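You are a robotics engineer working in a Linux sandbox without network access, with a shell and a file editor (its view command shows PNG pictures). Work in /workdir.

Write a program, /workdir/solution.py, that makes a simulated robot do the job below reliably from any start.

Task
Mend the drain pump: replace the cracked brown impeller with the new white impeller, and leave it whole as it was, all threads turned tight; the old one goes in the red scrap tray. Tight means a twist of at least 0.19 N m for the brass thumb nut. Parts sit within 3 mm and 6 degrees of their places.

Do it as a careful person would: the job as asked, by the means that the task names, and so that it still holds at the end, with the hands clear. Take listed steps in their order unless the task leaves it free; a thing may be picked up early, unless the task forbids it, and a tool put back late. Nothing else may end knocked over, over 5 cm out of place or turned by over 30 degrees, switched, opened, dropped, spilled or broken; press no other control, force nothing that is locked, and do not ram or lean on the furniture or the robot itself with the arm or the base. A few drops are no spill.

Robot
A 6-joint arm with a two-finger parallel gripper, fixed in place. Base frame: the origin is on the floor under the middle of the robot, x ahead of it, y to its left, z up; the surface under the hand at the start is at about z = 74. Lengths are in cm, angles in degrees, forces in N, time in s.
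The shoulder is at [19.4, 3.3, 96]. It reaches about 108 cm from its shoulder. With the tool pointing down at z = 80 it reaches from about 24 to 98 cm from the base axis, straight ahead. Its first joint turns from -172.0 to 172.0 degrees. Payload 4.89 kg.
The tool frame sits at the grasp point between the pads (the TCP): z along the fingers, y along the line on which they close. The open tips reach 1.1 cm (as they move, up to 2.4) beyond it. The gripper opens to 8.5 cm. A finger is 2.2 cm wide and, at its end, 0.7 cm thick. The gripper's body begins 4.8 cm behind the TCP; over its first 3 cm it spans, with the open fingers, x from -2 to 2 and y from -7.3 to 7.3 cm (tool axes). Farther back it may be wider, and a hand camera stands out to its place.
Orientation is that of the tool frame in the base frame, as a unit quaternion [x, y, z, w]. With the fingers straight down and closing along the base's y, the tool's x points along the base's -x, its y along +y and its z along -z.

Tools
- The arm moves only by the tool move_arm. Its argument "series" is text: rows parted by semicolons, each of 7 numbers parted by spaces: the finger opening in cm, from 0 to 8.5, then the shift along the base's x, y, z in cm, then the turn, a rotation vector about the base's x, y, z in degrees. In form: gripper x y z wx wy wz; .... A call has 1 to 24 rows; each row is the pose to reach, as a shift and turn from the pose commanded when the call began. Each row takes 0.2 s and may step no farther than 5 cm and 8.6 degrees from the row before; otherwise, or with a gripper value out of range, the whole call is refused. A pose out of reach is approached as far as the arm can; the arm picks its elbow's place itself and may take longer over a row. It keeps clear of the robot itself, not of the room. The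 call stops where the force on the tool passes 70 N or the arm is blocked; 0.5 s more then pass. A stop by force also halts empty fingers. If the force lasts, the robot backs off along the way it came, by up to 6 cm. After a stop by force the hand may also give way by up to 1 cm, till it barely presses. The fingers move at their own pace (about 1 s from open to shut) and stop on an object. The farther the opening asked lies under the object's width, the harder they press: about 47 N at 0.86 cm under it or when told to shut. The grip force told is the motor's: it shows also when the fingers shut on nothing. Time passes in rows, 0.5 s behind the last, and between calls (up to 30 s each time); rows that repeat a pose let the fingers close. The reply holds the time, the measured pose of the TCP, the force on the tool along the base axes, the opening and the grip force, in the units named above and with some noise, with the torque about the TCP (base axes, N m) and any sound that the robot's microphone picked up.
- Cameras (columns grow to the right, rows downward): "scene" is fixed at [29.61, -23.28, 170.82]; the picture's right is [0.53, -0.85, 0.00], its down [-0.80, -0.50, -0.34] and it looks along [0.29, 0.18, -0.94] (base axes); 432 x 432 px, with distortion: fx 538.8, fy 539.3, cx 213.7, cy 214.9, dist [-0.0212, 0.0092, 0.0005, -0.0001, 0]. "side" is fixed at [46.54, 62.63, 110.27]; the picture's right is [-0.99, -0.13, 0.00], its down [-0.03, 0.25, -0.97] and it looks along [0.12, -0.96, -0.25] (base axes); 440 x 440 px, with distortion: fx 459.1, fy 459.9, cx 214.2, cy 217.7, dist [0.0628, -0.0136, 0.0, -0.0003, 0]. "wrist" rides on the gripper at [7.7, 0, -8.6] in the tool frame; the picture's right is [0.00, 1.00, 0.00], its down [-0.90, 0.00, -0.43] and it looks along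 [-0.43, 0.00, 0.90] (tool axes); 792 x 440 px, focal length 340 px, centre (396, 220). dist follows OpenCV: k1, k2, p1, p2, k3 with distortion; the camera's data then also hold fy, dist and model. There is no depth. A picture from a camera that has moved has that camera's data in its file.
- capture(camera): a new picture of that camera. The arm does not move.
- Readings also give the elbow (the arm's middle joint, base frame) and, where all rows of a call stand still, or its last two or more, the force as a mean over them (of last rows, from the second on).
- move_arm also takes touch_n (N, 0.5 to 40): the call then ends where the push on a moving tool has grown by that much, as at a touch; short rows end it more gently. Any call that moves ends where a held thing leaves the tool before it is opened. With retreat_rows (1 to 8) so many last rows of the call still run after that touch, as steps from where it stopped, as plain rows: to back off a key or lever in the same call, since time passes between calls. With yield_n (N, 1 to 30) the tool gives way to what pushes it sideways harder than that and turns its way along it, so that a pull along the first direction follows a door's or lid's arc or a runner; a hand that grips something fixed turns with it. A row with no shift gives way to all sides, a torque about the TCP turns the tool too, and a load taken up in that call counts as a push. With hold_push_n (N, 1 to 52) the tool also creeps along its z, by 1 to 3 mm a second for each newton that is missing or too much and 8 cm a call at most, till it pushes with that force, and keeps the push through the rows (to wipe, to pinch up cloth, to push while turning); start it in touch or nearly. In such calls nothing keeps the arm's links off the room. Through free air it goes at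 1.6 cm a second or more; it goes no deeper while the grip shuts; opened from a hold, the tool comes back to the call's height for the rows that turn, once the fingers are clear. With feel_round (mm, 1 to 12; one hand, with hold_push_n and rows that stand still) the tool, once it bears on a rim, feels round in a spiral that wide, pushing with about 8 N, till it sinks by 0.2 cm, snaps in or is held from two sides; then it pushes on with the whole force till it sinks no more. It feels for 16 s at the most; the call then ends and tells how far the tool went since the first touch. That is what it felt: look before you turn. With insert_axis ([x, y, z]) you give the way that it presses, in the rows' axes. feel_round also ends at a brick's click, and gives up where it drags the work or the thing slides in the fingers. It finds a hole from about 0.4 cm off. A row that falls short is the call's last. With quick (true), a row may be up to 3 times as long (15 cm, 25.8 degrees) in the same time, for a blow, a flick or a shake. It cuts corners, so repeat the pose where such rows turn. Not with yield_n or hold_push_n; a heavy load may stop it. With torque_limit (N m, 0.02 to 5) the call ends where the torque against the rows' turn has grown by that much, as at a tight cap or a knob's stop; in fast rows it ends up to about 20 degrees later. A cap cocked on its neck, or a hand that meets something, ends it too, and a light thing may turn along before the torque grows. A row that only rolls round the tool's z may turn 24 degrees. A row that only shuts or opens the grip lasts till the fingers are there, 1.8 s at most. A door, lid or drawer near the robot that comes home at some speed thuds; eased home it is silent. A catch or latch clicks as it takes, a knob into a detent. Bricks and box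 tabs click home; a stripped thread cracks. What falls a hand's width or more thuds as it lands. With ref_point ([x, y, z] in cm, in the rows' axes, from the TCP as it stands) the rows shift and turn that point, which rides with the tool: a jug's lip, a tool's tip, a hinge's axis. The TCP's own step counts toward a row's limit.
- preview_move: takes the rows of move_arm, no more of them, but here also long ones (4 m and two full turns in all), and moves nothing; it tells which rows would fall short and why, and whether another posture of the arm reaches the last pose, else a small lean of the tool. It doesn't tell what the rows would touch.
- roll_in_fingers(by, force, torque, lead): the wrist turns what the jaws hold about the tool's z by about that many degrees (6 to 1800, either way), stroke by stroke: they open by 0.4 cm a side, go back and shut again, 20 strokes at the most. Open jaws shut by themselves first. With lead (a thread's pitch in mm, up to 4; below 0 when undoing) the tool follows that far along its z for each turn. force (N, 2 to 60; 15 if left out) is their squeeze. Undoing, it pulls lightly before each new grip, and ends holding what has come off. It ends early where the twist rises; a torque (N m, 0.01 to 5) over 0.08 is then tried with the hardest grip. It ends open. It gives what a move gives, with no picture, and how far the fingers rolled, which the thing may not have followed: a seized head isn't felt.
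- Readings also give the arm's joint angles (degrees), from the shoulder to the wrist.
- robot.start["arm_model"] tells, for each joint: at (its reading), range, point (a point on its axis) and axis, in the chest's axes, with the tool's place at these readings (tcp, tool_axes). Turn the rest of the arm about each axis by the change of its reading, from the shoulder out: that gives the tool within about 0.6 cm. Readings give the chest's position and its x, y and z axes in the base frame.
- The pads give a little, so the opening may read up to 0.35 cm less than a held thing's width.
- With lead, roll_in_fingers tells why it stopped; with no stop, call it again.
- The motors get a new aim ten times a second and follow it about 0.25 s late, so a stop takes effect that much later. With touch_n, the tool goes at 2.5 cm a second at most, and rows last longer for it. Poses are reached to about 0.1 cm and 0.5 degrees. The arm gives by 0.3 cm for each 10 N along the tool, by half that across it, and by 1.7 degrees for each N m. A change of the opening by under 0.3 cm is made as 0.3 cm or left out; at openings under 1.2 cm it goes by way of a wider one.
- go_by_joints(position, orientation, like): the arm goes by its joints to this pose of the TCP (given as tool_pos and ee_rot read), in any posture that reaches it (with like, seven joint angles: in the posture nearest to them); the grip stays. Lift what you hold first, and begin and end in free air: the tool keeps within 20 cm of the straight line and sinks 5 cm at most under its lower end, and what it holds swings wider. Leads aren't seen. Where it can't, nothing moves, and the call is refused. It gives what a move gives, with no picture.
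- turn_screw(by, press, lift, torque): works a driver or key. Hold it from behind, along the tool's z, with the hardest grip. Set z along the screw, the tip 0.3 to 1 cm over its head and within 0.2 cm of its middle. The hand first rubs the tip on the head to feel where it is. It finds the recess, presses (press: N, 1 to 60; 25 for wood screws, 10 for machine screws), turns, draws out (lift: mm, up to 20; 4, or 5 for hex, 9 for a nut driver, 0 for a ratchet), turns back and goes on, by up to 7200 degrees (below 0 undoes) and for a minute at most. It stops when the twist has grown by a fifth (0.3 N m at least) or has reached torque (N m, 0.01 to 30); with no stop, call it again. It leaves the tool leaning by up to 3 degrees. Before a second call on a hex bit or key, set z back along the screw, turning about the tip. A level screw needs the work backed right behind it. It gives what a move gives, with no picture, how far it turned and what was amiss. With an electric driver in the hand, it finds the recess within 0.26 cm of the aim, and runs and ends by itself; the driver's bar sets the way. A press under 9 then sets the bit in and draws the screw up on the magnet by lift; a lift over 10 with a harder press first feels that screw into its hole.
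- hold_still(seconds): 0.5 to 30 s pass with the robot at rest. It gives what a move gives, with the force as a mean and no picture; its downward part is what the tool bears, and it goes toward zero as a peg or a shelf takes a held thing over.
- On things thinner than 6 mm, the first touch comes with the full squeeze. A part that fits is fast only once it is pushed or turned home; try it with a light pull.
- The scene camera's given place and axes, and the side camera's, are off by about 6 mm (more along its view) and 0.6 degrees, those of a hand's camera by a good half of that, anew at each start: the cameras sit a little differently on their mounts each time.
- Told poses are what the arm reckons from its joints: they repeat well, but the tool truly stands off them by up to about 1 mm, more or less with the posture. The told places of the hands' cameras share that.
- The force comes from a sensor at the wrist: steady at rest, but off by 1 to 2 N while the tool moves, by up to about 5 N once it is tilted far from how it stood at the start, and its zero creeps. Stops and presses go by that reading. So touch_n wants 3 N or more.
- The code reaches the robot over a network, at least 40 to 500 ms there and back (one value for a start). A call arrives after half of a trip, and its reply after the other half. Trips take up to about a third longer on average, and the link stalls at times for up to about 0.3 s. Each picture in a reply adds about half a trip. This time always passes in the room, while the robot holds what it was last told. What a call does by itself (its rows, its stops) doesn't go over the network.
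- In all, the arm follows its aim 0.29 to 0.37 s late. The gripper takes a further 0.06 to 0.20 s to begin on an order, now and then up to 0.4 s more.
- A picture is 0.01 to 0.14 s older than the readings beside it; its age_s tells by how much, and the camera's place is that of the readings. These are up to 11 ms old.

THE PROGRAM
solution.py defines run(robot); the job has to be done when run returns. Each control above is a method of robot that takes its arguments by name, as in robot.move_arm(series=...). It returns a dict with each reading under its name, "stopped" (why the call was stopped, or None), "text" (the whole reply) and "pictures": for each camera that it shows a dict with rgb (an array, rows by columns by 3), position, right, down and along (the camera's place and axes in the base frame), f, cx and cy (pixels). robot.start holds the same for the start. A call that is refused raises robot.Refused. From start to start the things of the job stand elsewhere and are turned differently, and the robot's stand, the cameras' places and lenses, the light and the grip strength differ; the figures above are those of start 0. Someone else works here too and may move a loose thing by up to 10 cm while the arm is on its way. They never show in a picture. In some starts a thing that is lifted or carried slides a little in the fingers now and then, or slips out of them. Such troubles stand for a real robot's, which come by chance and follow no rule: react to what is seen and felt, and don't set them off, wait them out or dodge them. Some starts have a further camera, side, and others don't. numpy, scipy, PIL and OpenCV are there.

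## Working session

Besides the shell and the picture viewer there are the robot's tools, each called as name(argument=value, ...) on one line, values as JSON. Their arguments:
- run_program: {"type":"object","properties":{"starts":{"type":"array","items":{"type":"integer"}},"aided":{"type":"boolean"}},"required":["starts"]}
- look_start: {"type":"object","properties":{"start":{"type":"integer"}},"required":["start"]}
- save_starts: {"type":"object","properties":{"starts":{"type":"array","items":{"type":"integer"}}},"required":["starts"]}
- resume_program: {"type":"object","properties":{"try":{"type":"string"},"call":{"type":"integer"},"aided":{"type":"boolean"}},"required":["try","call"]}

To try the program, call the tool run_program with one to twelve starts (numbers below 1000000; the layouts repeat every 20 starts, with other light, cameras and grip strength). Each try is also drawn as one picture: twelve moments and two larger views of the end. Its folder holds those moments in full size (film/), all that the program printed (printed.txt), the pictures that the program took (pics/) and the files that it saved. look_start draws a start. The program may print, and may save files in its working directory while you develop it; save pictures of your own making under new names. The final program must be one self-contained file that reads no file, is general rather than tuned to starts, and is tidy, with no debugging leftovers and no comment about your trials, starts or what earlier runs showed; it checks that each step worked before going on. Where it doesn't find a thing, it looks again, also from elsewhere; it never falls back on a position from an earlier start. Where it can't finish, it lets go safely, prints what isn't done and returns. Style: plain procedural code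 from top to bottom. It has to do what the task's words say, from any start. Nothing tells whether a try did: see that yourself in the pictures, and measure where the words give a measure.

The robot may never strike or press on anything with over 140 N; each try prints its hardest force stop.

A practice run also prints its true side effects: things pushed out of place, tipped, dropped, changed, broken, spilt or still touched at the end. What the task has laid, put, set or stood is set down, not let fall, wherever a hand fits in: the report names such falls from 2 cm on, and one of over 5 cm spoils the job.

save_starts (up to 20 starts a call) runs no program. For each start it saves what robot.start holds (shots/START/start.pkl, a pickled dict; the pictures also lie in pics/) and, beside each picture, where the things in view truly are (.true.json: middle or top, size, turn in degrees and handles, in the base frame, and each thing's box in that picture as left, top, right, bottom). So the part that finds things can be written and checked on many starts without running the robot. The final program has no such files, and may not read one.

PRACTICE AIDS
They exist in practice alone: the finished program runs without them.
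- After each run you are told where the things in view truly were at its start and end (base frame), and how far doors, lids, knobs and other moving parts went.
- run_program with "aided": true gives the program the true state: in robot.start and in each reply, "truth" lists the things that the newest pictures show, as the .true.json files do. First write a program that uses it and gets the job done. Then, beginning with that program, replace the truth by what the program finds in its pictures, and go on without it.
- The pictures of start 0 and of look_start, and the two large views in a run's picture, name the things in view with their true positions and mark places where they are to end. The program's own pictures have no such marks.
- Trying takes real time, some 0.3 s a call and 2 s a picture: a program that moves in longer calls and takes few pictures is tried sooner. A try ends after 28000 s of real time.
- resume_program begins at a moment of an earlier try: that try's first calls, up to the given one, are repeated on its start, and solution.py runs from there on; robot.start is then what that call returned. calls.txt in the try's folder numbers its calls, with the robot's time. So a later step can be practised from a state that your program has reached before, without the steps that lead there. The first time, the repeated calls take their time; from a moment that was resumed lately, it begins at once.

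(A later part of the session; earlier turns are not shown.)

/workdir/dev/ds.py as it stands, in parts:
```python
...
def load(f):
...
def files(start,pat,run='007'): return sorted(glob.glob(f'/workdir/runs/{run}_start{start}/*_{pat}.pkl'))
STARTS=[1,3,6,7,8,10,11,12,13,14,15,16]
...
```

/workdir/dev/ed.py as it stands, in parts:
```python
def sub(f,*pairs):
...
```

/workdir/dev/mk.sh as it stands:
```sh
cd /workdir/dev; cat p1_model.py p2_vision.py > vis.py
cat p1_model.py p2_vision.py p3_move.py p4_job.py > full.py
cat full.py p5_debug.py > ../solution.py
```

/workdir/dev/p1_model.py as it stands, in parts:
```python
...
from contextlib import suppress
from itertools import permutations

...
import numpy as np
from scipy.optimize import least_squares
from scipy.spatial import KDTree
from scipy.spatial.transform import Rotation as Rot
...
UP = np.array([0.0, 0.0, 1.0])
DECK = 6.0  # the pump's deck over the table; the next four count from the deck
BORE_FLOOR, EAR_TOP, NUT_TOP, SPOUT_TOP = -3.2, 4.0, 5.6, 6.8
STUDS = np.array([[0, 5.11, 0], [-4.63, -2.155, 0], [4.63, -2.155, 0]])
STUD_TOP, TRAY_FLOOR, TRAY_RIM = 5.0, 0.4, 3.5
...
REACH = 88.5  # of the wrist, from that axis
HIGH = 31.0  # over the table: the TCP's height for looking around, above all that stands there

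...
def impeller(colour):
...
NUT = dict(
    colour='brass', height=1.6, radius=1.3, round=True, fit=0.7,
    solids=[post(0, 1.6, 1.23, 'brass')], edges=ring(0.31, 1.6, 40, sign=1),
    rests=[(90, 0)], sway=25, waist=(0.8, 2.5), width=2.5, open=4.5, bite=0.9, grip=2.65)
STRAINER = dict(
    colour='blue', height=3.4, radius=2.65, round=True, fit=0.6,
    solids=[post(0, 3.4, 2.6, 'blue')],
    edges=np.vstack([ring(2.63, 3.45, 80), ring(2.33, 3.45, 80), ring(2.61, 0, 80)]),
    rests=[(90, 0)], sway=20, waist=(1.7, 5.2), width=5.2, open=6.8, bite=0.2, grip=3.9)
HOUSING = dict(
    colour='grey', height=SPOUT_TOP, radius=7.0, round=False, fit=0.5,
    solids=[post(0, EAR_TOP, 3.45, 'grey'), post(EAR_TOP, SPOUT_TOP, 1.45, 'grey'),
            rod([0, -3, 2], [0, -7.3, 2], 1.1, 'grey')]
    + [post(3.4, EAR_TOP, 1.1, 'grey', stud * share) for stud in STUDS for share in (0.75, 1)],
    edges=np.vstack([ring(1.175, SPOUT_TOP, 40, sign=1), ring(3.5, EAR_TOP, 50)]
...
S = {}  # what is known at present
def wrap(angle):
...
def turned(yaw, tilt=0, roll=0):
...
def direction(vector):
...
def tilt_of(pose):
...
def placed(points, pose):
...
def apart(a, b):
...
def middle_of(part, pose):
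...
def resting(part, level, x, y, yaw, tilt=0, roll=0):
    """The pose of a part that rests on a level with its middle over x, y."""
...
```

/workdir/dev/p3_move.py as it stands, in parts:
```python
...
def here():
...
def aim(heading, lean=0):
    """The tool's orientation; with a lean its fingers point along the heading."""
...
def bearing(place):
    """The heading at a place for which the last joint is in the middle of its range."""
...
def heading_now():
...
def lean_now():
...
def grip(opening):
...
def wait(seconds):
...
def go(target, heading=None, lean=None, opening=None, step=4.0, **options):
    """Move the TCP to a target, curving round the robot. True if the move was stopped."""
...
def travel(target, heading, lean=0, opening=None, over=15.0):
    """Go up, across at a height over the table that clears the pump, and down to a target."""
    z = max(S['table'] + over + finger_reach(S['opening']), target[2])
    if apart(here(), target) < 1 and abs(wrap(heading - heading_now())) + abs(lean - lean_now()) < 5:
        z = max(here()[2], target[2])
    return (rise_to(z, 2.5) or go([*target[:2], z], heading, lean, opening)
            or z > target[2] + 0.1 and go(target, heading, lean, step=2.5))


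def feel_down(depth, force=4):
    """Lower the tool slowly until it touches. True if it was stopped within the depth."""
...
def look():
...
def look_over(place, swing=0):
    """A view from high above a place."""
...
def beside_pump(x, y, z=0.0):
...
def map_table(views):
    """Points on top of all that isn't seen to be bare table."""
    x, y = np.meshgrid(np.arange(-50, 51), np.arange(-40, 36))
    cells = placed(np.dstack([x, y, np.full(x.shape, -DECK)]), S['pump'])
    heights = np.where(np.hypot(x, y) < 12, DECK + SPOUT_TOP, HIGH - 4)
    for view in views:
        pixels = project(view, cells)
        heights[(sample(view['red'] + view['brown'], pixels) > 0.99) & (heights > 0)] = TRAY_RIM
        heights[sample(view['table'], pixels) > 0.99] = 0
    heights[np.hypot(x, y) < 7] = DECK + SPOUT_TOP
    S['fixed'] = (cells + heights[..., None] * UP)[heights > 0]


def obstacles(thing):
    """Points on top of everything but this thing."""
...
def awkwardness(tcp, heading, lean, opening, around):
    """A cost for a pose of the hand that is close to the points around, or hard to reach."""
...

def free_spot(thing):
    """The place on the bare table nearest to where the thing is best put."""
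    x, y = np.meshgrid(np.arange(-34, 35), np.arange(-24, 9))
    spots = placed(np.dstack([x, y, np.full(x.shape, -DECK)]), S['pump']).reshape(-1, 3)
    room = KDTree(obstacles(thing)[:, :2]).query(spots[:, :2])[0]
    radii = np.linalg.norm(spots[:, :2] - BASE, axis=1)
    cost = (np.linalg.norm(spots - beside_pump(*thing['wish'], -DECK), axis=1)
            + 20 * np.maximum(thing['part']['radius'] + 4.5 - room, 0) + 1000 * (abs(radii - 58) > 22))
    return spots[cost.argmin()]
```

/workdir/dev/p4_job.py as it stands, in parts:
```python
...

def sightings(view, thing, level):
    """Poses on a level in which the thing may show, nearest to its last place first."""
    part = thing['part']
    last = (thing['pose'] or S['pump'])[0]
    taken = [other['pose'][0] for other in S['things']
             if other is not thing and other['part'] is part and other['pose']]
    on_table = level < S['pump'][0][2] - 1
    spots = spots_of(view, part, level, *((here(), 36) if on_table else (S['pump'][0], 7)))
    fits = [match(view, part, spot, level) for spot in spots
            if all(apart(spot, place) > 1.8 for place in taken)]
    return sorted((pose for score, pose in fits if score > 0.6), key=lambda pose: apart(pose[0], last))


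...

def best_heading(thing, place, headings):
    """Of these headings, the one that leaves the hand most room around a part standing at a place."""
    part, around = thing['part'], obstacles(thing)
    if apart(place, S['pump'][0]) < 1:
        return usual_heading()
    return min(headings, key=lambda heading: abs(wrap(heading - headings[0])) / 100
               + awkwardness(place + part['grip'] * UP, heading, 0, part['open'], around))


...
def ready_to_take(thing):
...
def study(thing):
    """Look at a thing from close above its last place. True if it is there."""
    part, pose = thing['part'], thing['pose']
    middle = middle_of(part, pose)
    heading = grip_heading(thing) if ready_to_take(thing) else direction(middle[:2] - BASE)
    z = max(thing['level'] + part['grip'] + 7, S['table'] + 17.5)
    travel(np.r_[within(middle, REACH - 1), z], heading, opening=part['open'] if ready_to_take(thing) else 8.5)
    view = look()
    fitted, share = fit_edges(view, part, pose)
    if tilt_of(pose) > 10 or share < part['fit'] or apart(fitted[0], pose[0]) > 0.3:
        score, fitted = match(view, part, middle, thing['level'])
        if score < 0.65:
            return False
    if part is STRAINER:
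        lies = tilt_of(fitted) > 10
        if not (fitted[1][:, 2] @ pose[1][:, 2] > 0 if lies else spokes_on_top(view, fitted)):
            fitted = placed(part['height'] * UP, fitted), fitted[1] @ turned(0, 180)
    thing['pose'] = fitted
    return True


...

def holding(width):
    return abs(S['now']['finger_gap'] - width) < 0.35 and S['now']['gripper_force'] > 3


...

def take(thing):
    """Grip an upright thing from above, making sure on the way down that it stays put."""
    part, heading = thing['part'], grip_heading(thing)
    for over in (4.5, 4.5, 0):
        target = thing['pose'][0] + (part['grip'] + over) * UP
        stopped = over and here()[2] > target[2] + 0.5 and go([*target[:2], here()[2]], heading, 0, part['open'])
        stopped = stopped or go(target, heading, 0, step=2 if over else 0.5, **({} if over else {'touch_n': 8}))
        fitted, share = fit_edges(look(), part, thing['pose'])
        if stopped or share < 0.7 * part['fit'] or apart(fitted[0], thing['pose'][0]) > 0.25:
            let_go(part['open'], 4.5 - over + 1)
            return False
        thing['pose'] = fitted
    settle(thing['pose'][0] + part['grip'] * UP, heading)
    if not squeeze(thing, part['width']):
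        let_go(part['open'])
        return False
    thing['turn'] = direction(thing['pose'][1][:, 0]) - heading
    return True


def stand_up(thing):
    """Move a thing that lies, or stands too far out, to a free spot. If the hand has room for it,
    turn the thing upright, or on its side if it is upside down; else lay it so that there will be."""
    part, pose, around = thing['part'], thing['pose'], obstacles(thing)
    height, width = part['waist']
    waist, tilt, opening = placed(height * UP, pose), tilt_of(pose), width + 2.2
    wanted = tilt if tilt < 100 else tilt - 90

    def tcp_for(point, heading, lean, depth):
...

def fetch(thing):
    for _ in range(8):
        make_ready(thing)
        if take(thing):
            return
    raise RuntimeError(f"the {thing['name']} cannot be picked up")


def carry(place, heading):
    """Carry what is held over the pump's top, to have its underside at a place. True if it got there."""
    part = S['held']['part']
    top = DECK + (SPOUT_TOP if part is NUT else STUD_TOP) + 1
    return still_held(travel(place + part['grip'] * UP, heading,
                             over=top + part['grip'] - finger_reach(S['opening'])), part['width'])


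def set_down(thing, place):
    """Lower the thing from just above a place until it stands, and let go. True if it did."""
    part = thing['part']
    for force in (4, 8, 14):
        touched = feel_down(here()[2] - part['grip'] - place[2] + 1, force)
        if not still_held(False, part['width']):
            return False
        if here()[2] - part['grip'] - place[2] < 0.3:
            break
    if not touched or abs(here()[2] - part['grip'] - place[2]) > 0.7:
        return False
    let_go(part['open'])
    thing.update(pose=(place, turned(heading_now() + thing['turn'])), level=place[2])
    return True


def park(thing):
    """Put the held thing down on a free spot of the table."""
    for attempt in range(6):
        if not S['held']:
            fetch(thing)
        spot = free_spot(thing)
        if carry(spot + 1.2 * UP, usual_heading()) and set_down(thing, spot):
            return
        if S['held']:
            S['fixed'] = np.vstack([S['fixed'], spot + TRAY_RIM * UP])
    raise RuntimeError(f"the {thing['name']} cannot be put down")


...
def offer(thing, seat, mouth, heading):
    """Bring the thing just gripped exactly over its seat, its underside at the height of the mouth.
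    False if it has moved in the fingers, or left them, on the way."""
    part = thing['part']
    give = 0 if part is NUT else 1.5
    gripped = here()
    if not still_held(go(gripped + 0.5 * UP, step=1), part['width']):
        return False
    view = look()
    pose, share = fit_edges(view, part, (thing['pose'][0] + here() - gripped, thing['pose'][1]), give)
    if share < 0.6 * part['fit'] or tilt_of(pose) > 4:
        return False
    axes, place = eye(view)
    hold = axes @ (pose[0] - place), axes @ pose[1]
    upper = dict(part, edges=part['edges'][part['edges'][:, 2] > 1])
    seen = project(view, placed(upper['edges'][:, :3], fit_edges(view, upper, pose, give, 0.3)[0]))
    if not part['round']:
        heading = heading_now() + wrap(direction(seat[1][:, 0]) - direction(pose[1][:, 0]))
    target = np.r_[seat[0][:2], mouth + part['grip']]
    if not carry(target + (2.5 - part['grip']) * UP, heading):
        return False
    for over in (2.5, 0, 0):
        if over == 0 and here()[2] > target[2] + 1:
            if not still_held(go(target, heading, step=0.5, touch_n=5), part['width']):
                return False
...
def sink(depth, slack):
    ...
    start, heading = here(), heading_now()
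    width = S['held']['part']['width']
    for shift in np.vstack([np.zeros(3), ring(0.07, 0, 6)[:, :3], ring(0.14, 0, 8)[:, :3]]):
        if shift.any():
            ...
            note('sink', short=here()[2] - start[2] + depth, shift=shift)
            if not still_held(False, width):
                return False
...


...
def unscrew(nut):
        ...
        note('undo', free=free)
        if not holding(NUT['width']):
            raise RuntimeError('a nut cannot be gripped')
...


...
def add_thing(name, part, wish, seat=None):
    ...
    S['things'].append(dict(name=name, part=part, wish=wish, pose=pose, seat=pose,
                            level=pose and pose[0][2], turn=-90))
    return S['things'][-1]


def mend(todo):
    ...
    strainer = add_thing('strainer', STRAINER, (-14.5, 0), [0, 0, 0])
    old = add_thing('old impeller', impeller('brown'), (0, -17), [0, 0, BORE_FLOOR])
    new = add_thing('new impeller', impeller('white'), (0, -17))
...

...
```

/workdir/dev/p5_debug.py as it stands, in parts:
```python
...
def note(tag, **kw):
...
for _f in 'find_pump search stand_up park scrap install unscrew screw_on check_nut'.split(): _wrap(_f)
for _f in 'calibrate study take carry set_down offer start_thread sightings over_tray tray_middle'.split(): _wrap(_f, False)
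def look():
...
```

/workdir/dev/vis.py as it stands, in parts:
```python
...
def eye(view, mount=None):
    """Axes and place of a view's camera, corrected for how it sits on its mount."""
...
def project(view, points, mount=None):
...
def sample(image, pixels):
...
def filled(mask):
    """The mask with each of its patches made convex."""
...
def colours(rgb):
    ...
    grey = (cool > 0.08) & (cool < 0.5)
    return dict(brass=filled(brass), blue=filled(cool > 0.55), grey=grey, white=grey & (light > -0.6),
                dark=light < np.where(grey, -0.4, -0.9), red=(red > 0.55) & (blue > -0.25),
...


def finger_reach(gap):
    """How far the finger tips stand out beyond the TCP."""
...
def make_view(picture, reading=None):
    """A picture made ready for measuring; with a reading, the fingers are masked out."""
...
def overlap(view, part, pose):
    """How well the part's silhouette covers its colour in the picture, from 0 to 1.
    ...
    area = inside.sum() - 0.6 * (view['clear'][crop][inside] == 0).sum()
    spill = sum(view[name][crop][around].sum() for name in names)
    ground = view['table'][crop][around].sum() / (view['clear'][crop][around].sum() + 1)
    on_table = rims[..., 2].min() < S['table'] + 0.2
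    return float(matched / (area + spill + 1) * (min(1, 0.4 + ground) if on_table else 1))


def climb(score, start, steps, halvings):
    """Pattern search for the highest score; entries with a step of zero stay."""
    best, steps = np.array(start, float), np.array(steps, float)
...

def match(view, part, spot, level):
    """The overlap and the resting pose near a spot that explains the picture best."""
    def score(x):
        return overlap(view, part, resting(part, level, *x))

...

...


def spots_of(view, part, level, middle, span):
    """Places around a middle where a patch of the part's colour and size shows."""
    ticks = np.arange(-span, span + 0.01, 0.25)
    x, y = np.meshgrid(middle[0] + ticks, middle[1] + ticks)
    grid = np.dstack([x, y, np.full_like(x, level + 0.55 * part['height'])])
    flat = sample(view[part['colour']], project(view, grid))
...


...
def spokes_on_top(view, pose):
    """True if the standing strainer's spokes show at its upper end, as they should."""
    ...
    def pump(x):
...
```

View /tmp/a.png

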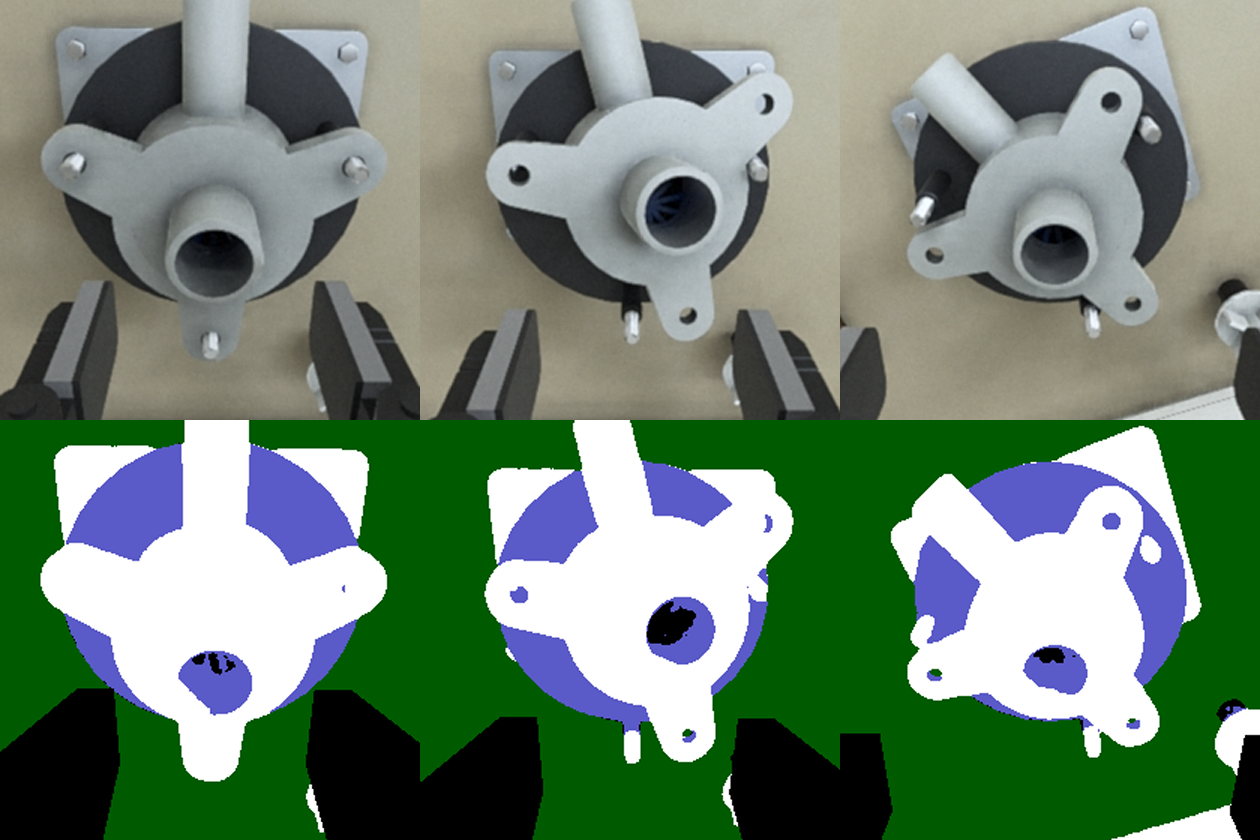

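```bash
cd /workdir/dev && python - <<'E'
from ed import sub
sub('p1_model.py', "from scipy.optimize import least_squares\n", "from scipy.ndimage import gaussian_filter\nfrom scipy.optimize import least_squares\n",
"HIGH = 31.0 ", "BENCH = (0, -17)  # beside the pump: where there is most room to turn things over\nHIGH = 31.0 ")
s=open('p1_model.py').read().replace("'grey'","'white'"); open('p1_model.py','w').write(s)
sub('p2_vision.py', "blue=filled(cool > 0.55), grey=grey, white=grey & (light > -0.6),", "blue=filled(cool > 0.55), white=grey & (light > -0.6),",
"""    spill = sum(view[name][crop][around].sum() for name in names)
    ground = view['table'][crop][around].sum() / (view['clear'][crop][around].sum() + 1)
    on_table = rims[..., 2].min() < S['table'] + 0.2
    return float(matched / (area + spill + 1) * (min(1, 0.4 + ground) if on_table else 1))
""", """    on_table = rims[..., 2].min() < S['table'] + 0.2
    spill = sum(view[name][crop][around].sum() for name in (names if on_table else [part['colour']]))
    ground = sum(view[name][crop][around].sum() for name in ('table', 'red'))
    ground /= view['clear'][crop][around].sum() + 1
    return float(matched / (area + spill + 1) * (min(1, 0.4 + ground) if on_table else 1))
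""",
'''def spots_of(view''', '''def match_on_pump(views, part, taken):
    """The overlap and the pose, however high or tilted, in which the part shows on top of the pump."""
    ticks = np.arange(-9, 9.1, 0.5)
    cells = S['pump'][0] + np.stack(np.meshgrid(ticks, ticks, ticks[:25] + 9), axis=-1)
    votes = np.prod([sample(view[part['colour']], project(view, cells).reshape(len(ticks), -1, 2))
                     for view in views], axis=0).reshape(cells.shape[:3])
    for place in taken:
        votes[np.linalg.norm((cells - place)[..., :2], axis=-1) < 1.8] = 0
    lump = cells.reshape(-1, 3)[gaussian_filter(votes, min(part['radius'], 3), mode='constant').argmax()]
    pivot = np.mean([solid['rims'] for solid in part['solids'] if solid['colour'] == part['colour']], axis=(0, 1))

    def pose_of(x):
        axes = cv2.Rodrigues(np.radians(x[3:]))[0]
        return lump + x[:3] - axes @ pivot, axes

    def score(x):
        return np.mean([overlap(view, part, pose_of(x)) for view in views])

    starts = [np.r_[0, 0, 0, Rot.from_matrix(turned(yaw, tilt, roll - yaw)).as_rotvec(degrees=True)]
              for yaw in range(0, 360, 45) for tilt in (15, 55, 90, 130)
              for roll in ([0] if part['round'] else range(0, 360, 30))]
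    top, best = max((climb(score, start, [0.6, 0.6, 1.2, 16, 16, 16], 4)
                     for start in sorted(starts, key=score, reverse=True)[:6]), key=lambda fit: fit[0])
    return top, pose_of(best)


def spots_of(view''')
sub('p3_move.py', "go(target, heading, lean, step=2.5))", "go(target, heading, lean, step=0.5, touch_n=20))",
"np.where(np.hypot(x, y) < 12, DECK + SPOUT_TOP, HIGH - 4)", "np.where(np.hypot(x, y) < 12, DECK - 0.6, HIGH - 4)",
"""    heights[np.hypot(x, y) < 7] = DECK + SPOUT_TOP
    S['fixed'] = (cells + heights[..., None] * UP)[heights > 0]
""", """    heights[np.hypot(x, y) < 7] = DECK - 0.6
    studs = placed(STUDS + STUD_TOP * UP, S['pump'])
    S['fixed'] = np.vstack([studs, (cells + heights[..., None] * UP)[heights > 0]])
""",
'''def free_spot(thing):
    """The place on the bare table nearest to where the thing is best put."""''', '''def free_spot(thing, wish):
    """The place for a thing on the bare table that is nearest to a wish beside the pump."""''',
"beside_pump(*thing['wish'], -DECK)", "beside_pump(*wish, -DECK)")
s=open('p4_job.py').read()
a=s.index('def sightings'); b=s.index('def best_heading')
s=s[:a]+'''def places_of_twins(thing):
    return [other['pose'][0] for other in S['things'] if other is not thing and other['part'] is thing['part']]


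def seen_on_table(thing, lookout):
    """True if the thing shows on the table from a lookout, and a view from another side bears it out."""
    part, view = thing['part'], look_over(lookout)
    fits = [match(view, part, spot) for spot in spots_of(view, part, here())
            if all(apart(spot, place) > 1.8 for place in places_of_twins(thing))]
    middles = [middle_of(part, pose) for score, pose in fits if score > 0.6]
    note('seen', fits=[(score, middle_of(part, pose)) for score, pose in fits if score > 0.45])
    for middle in sorted(middles, key=lambda middle: apart(middle, lookout))[:3]:
        for swing in (40, -40):
            score, pose = match(look_over(middle, swing), part, middle)
            if score > 0.65 and apart(middle_of(part, pose), middle) < 1.5:
                if not thing['pose']:
                    S['fixed'] = S['fixed'][np.hypot(*(S['fixed'] - middle).T[:2]) > part['radius'] + 1.5]
                thing.update(pose=pose, level=S['table'])
                return True
    return False


def seen_on_pump(thing):
    """True if the thing has come to rest on top of the pump."""
    views = [look_over(S['pump'][0], swing) for swing in (75, -75, 0)]
    score, pose = match_on_pump(views, thing['part'], places_of_twins(thing))
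    note('on_pump', score=score, pose=pose, mid=middle_of(thing['part'], pose) - S['pump'][0])
    if score > 0.6:
        lowest = min(placed(solid['rims'], pose)[:, 2].min() for solid in thing['part']['solids'])
        thing.update(pose=pose, level=max(lowest, S['pump'][0][2]))
    return score > 0.6


def search(thing):
    """Look for a thing around its last place, on the pump, and from place after place over the table."""
    lookouts = [beside_pump(x, y) for x, y in ((8, -12), (8, 4), (20, 14), (-4, 14), (-22, 4),
                                               (-18, -16), (24, -16), (0, -26))]
    for _ in range(2):
        if thing['pose'] and (seen_on_table(thing, thing['pose'][0]) or seen_on_pump(thing)):
            return
        if any(seen_on_table(thing, lookout) for lookout in lookouts):
            return
    raise RuntimeError(f"the {thing['name']} is nowhere to be seen")


'''+s[b:]
a=s.index('def stand_up'); b=s.index('def fetch')
s=s[:a]+'''def fingers_on(point, width, heading, lean, depth):
    """The TCP for which the finger tips, shut to a width, reach by a depth beyond a point."""
    return point - (finger_reach(width) - depth) * aim(heading, lean).apply(UP)


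def plan_turn(thing):
    """How to take a thing by its waist: heading, lean, the lean in which to put it down, and depth.
    The leans turn it upright, or on its side if it is upside down, provided that there is room."""
    part, pose, around = thing['part'], thing['pose'], obstacles(thing)
    height, width = part['waist']
    waist, tilt, foot = placed(height * UP, pose), tilt_of(pose), direction(-pose[1][:, 2])
    wanted = 0 if tilt < part['sway'] else tilt if tilt < 110 else tilt - 90
    ways = [(foot, 1), (foot + 180, -1)] if 25 < tilt < 155 else [(angle, 1) for angle in range(0, 360, 15)]
    plans = []
    for (heading, way), lean in product(ways, range(-42, 29, 7)):
        floor = thing['level'] + 0.25 + 1.1 * abs(np.sin(np.radians(lean)))
        depth = min(1.1, (waist[2] - floor) / np.cos(np.radians(lean)))
        final = np.clip(lean - way * wanted, -58, 30)
        short = wanted - abs(final - lean)
        turns = short < part['sway'] and tilt > 25
        cost = (awkwardness(fingers_on(waist, width, heading, lean, depth), heading, lean, width + 2.2, around)
                + 0.04 * abs(lean) + 20 * max(0.8 - depth, 0) + (0.1 * short if turns else 6)
                + 5 * sum(abs(wrap(heading - angle)) + abs(lean - other) < 25 for angle, other in thing['failed']))
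        plans.append((cost, heading, lean, final if turns else lean, depth))
    note('plan', plan=min(plans))
    return min(plans)[1:]


def take_by_waist(thing, heading, lean, depth):
    """Grip a thing however it lies, and lift it a little. True if it is held."""
    part, pose = thing['part'], thing['pose']
    height, width = part['waist']
    tcp = fingers_on(placed(height * UP, pose), width, heading, lean, depth)
    back = -5 * aim(heading, lean).apply(UP)
    if travel(tcp + back, heading, lean, width + 2.2, over=20):
        return False
    view = look()
    score, shift = climb(lambda x: overlap(view, part, (pose[0] + x, pose[1])), np.zeros(3), [0.3, 0.3, 0], 3)
    note('again', score=score, shift=shift)
    if score < 0.45 or np.linalg.norm(shift) > 1.5:
        return False
    go(tcp + shift + back, heading, lean)
    go(tcp + shift, heading, lean, step=0.5, touch_n=6)
    note('reached', short=here() - tcp - shift)
    if np.linalg.norm(here() - tcp - shift) < depth + 0.5 and squeeze(thing, width, 1.5):
        if not go(here() + 1.5 * UP, step=0.5, touch_n=15) and holding():
            return True
    let_go(width + 2.2, 5)
    return False


def stand_up(thing):
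    """Move a thing that lies, or is out of place or reach, to where there is room, turning it on the way."""
    part, pose, around = thing['part'], thing['pose'], obstacles(thing)
    height, width = part['waist']
    heading, lean, final, depth = plan_turn(thing)
    if not take_by_waist(thing, heading, lean, depth):
        thing['failed'].append((heading, lean))
        return
    thing['failed'].clear()
    spot = free_spot(thing, BENCH)
    axis = (aim(heading, lean).inv()).apply(pose[1][:, 2])
    options = []
    for heading in bearing(spot) + np.array([90, -90, 75, -75, 105, -105]):
        up = aim(heading, final).apply(axis)
        left = resting(part, S['table'], *spot[:2], direction(up), np.degrees(np.arccos(np.clip(up[2], -1, 1))))
        tcp = fingers_on(np.r_[spot[:2], placed(height * UP, left)[2]], width, heading, final, depth)
        cost = awkwardness(tcp, heading, final, width + 2.2, around)
        cost += awkwardness(tcp, direction(-up), 21, width + 2.2, around) if tilt_of(left) > 30 else 0
        options.append((cost, heading, tcp, left))
    _, heading, tcp, left = min(options, key=lambda option: option[0])
    stopped = travel(tcp + 3 * UP, heading, final, over=22)
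    if not still_held(False):
        return
    if stopped and apart(here(), tcp) > 1:
        raise RuntimeError(f"the way with the {thing['name']} is blocked")
    feel_down(6, 5)
    note('release', off=here() - tcp)
    let_go(width + 2.2, 5)
    thing.update(pose=left if tilt_of(left) > 30 else (spot, np.eye(3)), level=S['table'])


def make_ready(thing):
    """See to it that a thing stands upright and in reach, wherever it is and however it lies."""
    for _ in range(12):
        if not study(thing):
            search(thing)
            if thing['level'] > S['table']:
                stand_up(thing)
        elif ready_to_take(thing):
            return
        else:
            stand_up(thing)
    raise RuntimeError(f"the {thing['name']} cannot be stood up")


'''+s[b:]
a=s.index('def holding'); b=s.index('def take(')
s=s[:a]+'''def holding():
    """True if the fingers press on something."""
    return S['now']['gripper_force'] > 3 and S['now']['finger_gap'] > 0.5


def squeeze(thing, width, slack=0.35):
    """Shut the fingers on a thing, no harder than it needs. True if they hold it at about that width."""
    grip(max(width - thing['part']['bite'], 0))
    while S['now']['gripper_force'] < 12 and S['opening'] > max(width - slack - 0.3, 0):
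        grip(max(S['opening'] - 0.3, 0))
    S['held'] = thing if holding() and abs(S['now']['finger_gap'] - width) < slack else None
    return bool(S['held'])


def let_go(opening, back=3.0):
    """Open the fingers and draw them back along their length."""
    grip(opening)
    S['held'] = None
    go(here() - back * aim(heading_now(), lean_now()).apply(UP), step=2)


def still_held(stopped):
    """After a move: True if it ran its course with the thing in the fingers."""
    if stopped or not holding():
        wait(1.4)
    if not holding():
        print(f"The {S['held']['name']} has slipped out of the fingers.")
        S['held'] = None
    return bool(S['held']) and not stopped


'''+s[b:]
import re
s=s.replace("still_held(False, part['width'])","still_held(False)").replace("still_held(False, width)","still_held(False)")
s=s.replace("finger_reach(S['opening'])), part['width'])","finger_reach(S['opening'])))").replace("step=1), part['width']):","step=1)):").replace("touch_n=5), part['width']):","touch_n=5)):")
s=s.replace("holding(NUT['width'])","holding()").replace("    width = S['held']['part']['width']\n","")
s=s.replace("spot = free_spot(thing)\n","spot = free_spot(thing, thing['wish'])\n").replace("(0, -17)","BENCH").replace("turn=-90))","turn=-90, failed=[]))")
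open('p4_job.py','w').write(s)
sub('p4_job.py', """    if tilt_of(pose) > 10 or share < part['fit'] or apart(fitted[0], pose[0]) > 0.3:
        score, fitted = match(view, part, middle, thing['level'])
        if score < 0.65:
            return False
    if part is STRAINER:
        lies = tilt_of(fitted) > 10
        if not (fitted[1][:, 2] @ pose[1][:, 2] > 0 if lies else spokes_on_top(view, fitted)):
            fitted = placed(part['height'] * UP, fitted), fitted[1] @ turned(0, 180)
""", """    note('look', share=share, overlap=overlap(view, part, fitted))
    if (tilt_of(pose) > 3 or share < part['fit'] or apart(fitted[0], pose[0]) > 0.3
            or overlap(view, part, fitted) < 0.45):
        score, fitted = match(view, part, middle)
        if score < 0.65 or thing['level'] > S['table']:
            return False
    if tilt_of(fitted) > 10:
        reverse = part in (NUT, STRAINER) and fitted[1][:, 2] @ pose[1][:, 2] < 0
    else:
        reverse = part is STRAINER and not spokes_on_top(view, fitted)
    if reverse:
        fitted = placed(part['height'] * UP, fitted), fitted[1] @ turned(0, 180)
""".replace("part in (NUT, STRAINER)","(part is NUT or part is STRAINER)"),
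"""        touched = feel_down(here()[2] - part['grip'] - place[2] + 1, force)""", """        touched = feel_down(here()[2] - part['grip'] - place[2] + 2, force)""",
"""    if not touched or abs(here()[2] - part['grip'] - place[2]) > 0.7:""", """    if not touched or here()[2] - part['grip'] - place[2] > 0.8:""")
sub('p1_model.py', "import permutations", "import permutations, product")
sub('p2_vision.py', '''def match(view, part, spot, level):
    """The overlap and the resting pose near a spot that explains the picture best."""
''', '''def match(view, part, spot):
    """The overlap and the pose on the table near a spot that explains the picture best."""
    level = S['table']

''', '''def spots_of(view, part, level, middle, span):
    """Places around a middle where a patch of the part's colour and size shows."""
    ticks = np.arange(-span, span + 0.01, 0.25)''', '''def spots_of(view, part, middle):
    """Places on the table around a middle where a patch of the part's colour and size shows."""
    ticks = np.arange(-36, 36.1, 0.25)''', "np.full_like(x, level + 0.55", "np.full_like(x, S['table'] + 0.55")
sub('p5_debug.py', "start_thread sightings over_tray", "start_thread over_tray")
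E
sh mk.sh; grep -n "width'\])\|holding(" p4_job.py; python - <<'E'
from ds import *
from vis import *
np.set_printoptions(precision=2,suppress=True,linewidth=200)
S['table']=74; CAL=pickle.load(open('cal2.pkl','rb'))
K={'nut':NUT,'hous':HOUSING,'strai':STRAINER,'white':impeller('white'),'crack':impeller('brown')}
import os
for key,part in K.items():
  Q={}
  for s in STARTS:
    S['mount']=CAL[s][0]; S['pump']=CAL[s][1]
    for f in files(s,'grip_'+key):
        n=int(os.path.basename(f)[:3]); d=load(glob.glob(os.path.dirname(f)+'/%03d_*.pkl'%(n-3))[0]); v=make_view(d['pic'],d['r'])
        t=min([t for t in d['truth'] if key in t['name']],key=lambda t:apart(t['centre'],d['r']['tool_pos'])); lev=t['foot_top_z'][0]
        if lev<75: sc,po=match(v,part,t['centre']); Q.setdefault('table',[]).append(sc)
        else: Q.setdefault('pump',[]).append(overlap(v,part,(np.r_[(t['centre'] if key=='nut' else S['pump'][0])[:2],lev],S['pump'][1])))
  print(key,{k:np.percentile(q,[0,20,50,100]) for k,q in Q.items()})
E
```

```text
126:def holding():
136:    S['held'] = thing if holding() and abs(S['now']['finger_gap'] - width) < slack else None
149:    if stopped or not holding():
151:    if not holding():
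170:    if not squeeze(thing, part['width']):
222:        if not go(here() + 1.5 * UP, step=0.5, touch_n=15) and holding():
462:        if not holding():
518:        if not holding():
nut {'table': array([0.86, 0.87, 0.89, 0.92])}
hous {'pump': array([0.87, 0.87, 0.87, 0.88]), 'table': array([0.86, 0.87, 0.88, 0.89])}
strai {'pump': array([0.9 , 0.91, 0.91, 0.92]), 'table': array([0.97, 0.97, 0.98, 0.98])}
white {'table': array([0.92, 0.92, 0.93, 0.94])}
crack {'pump': array([0.89, 0.9 , 0.91, 0.92])}
```

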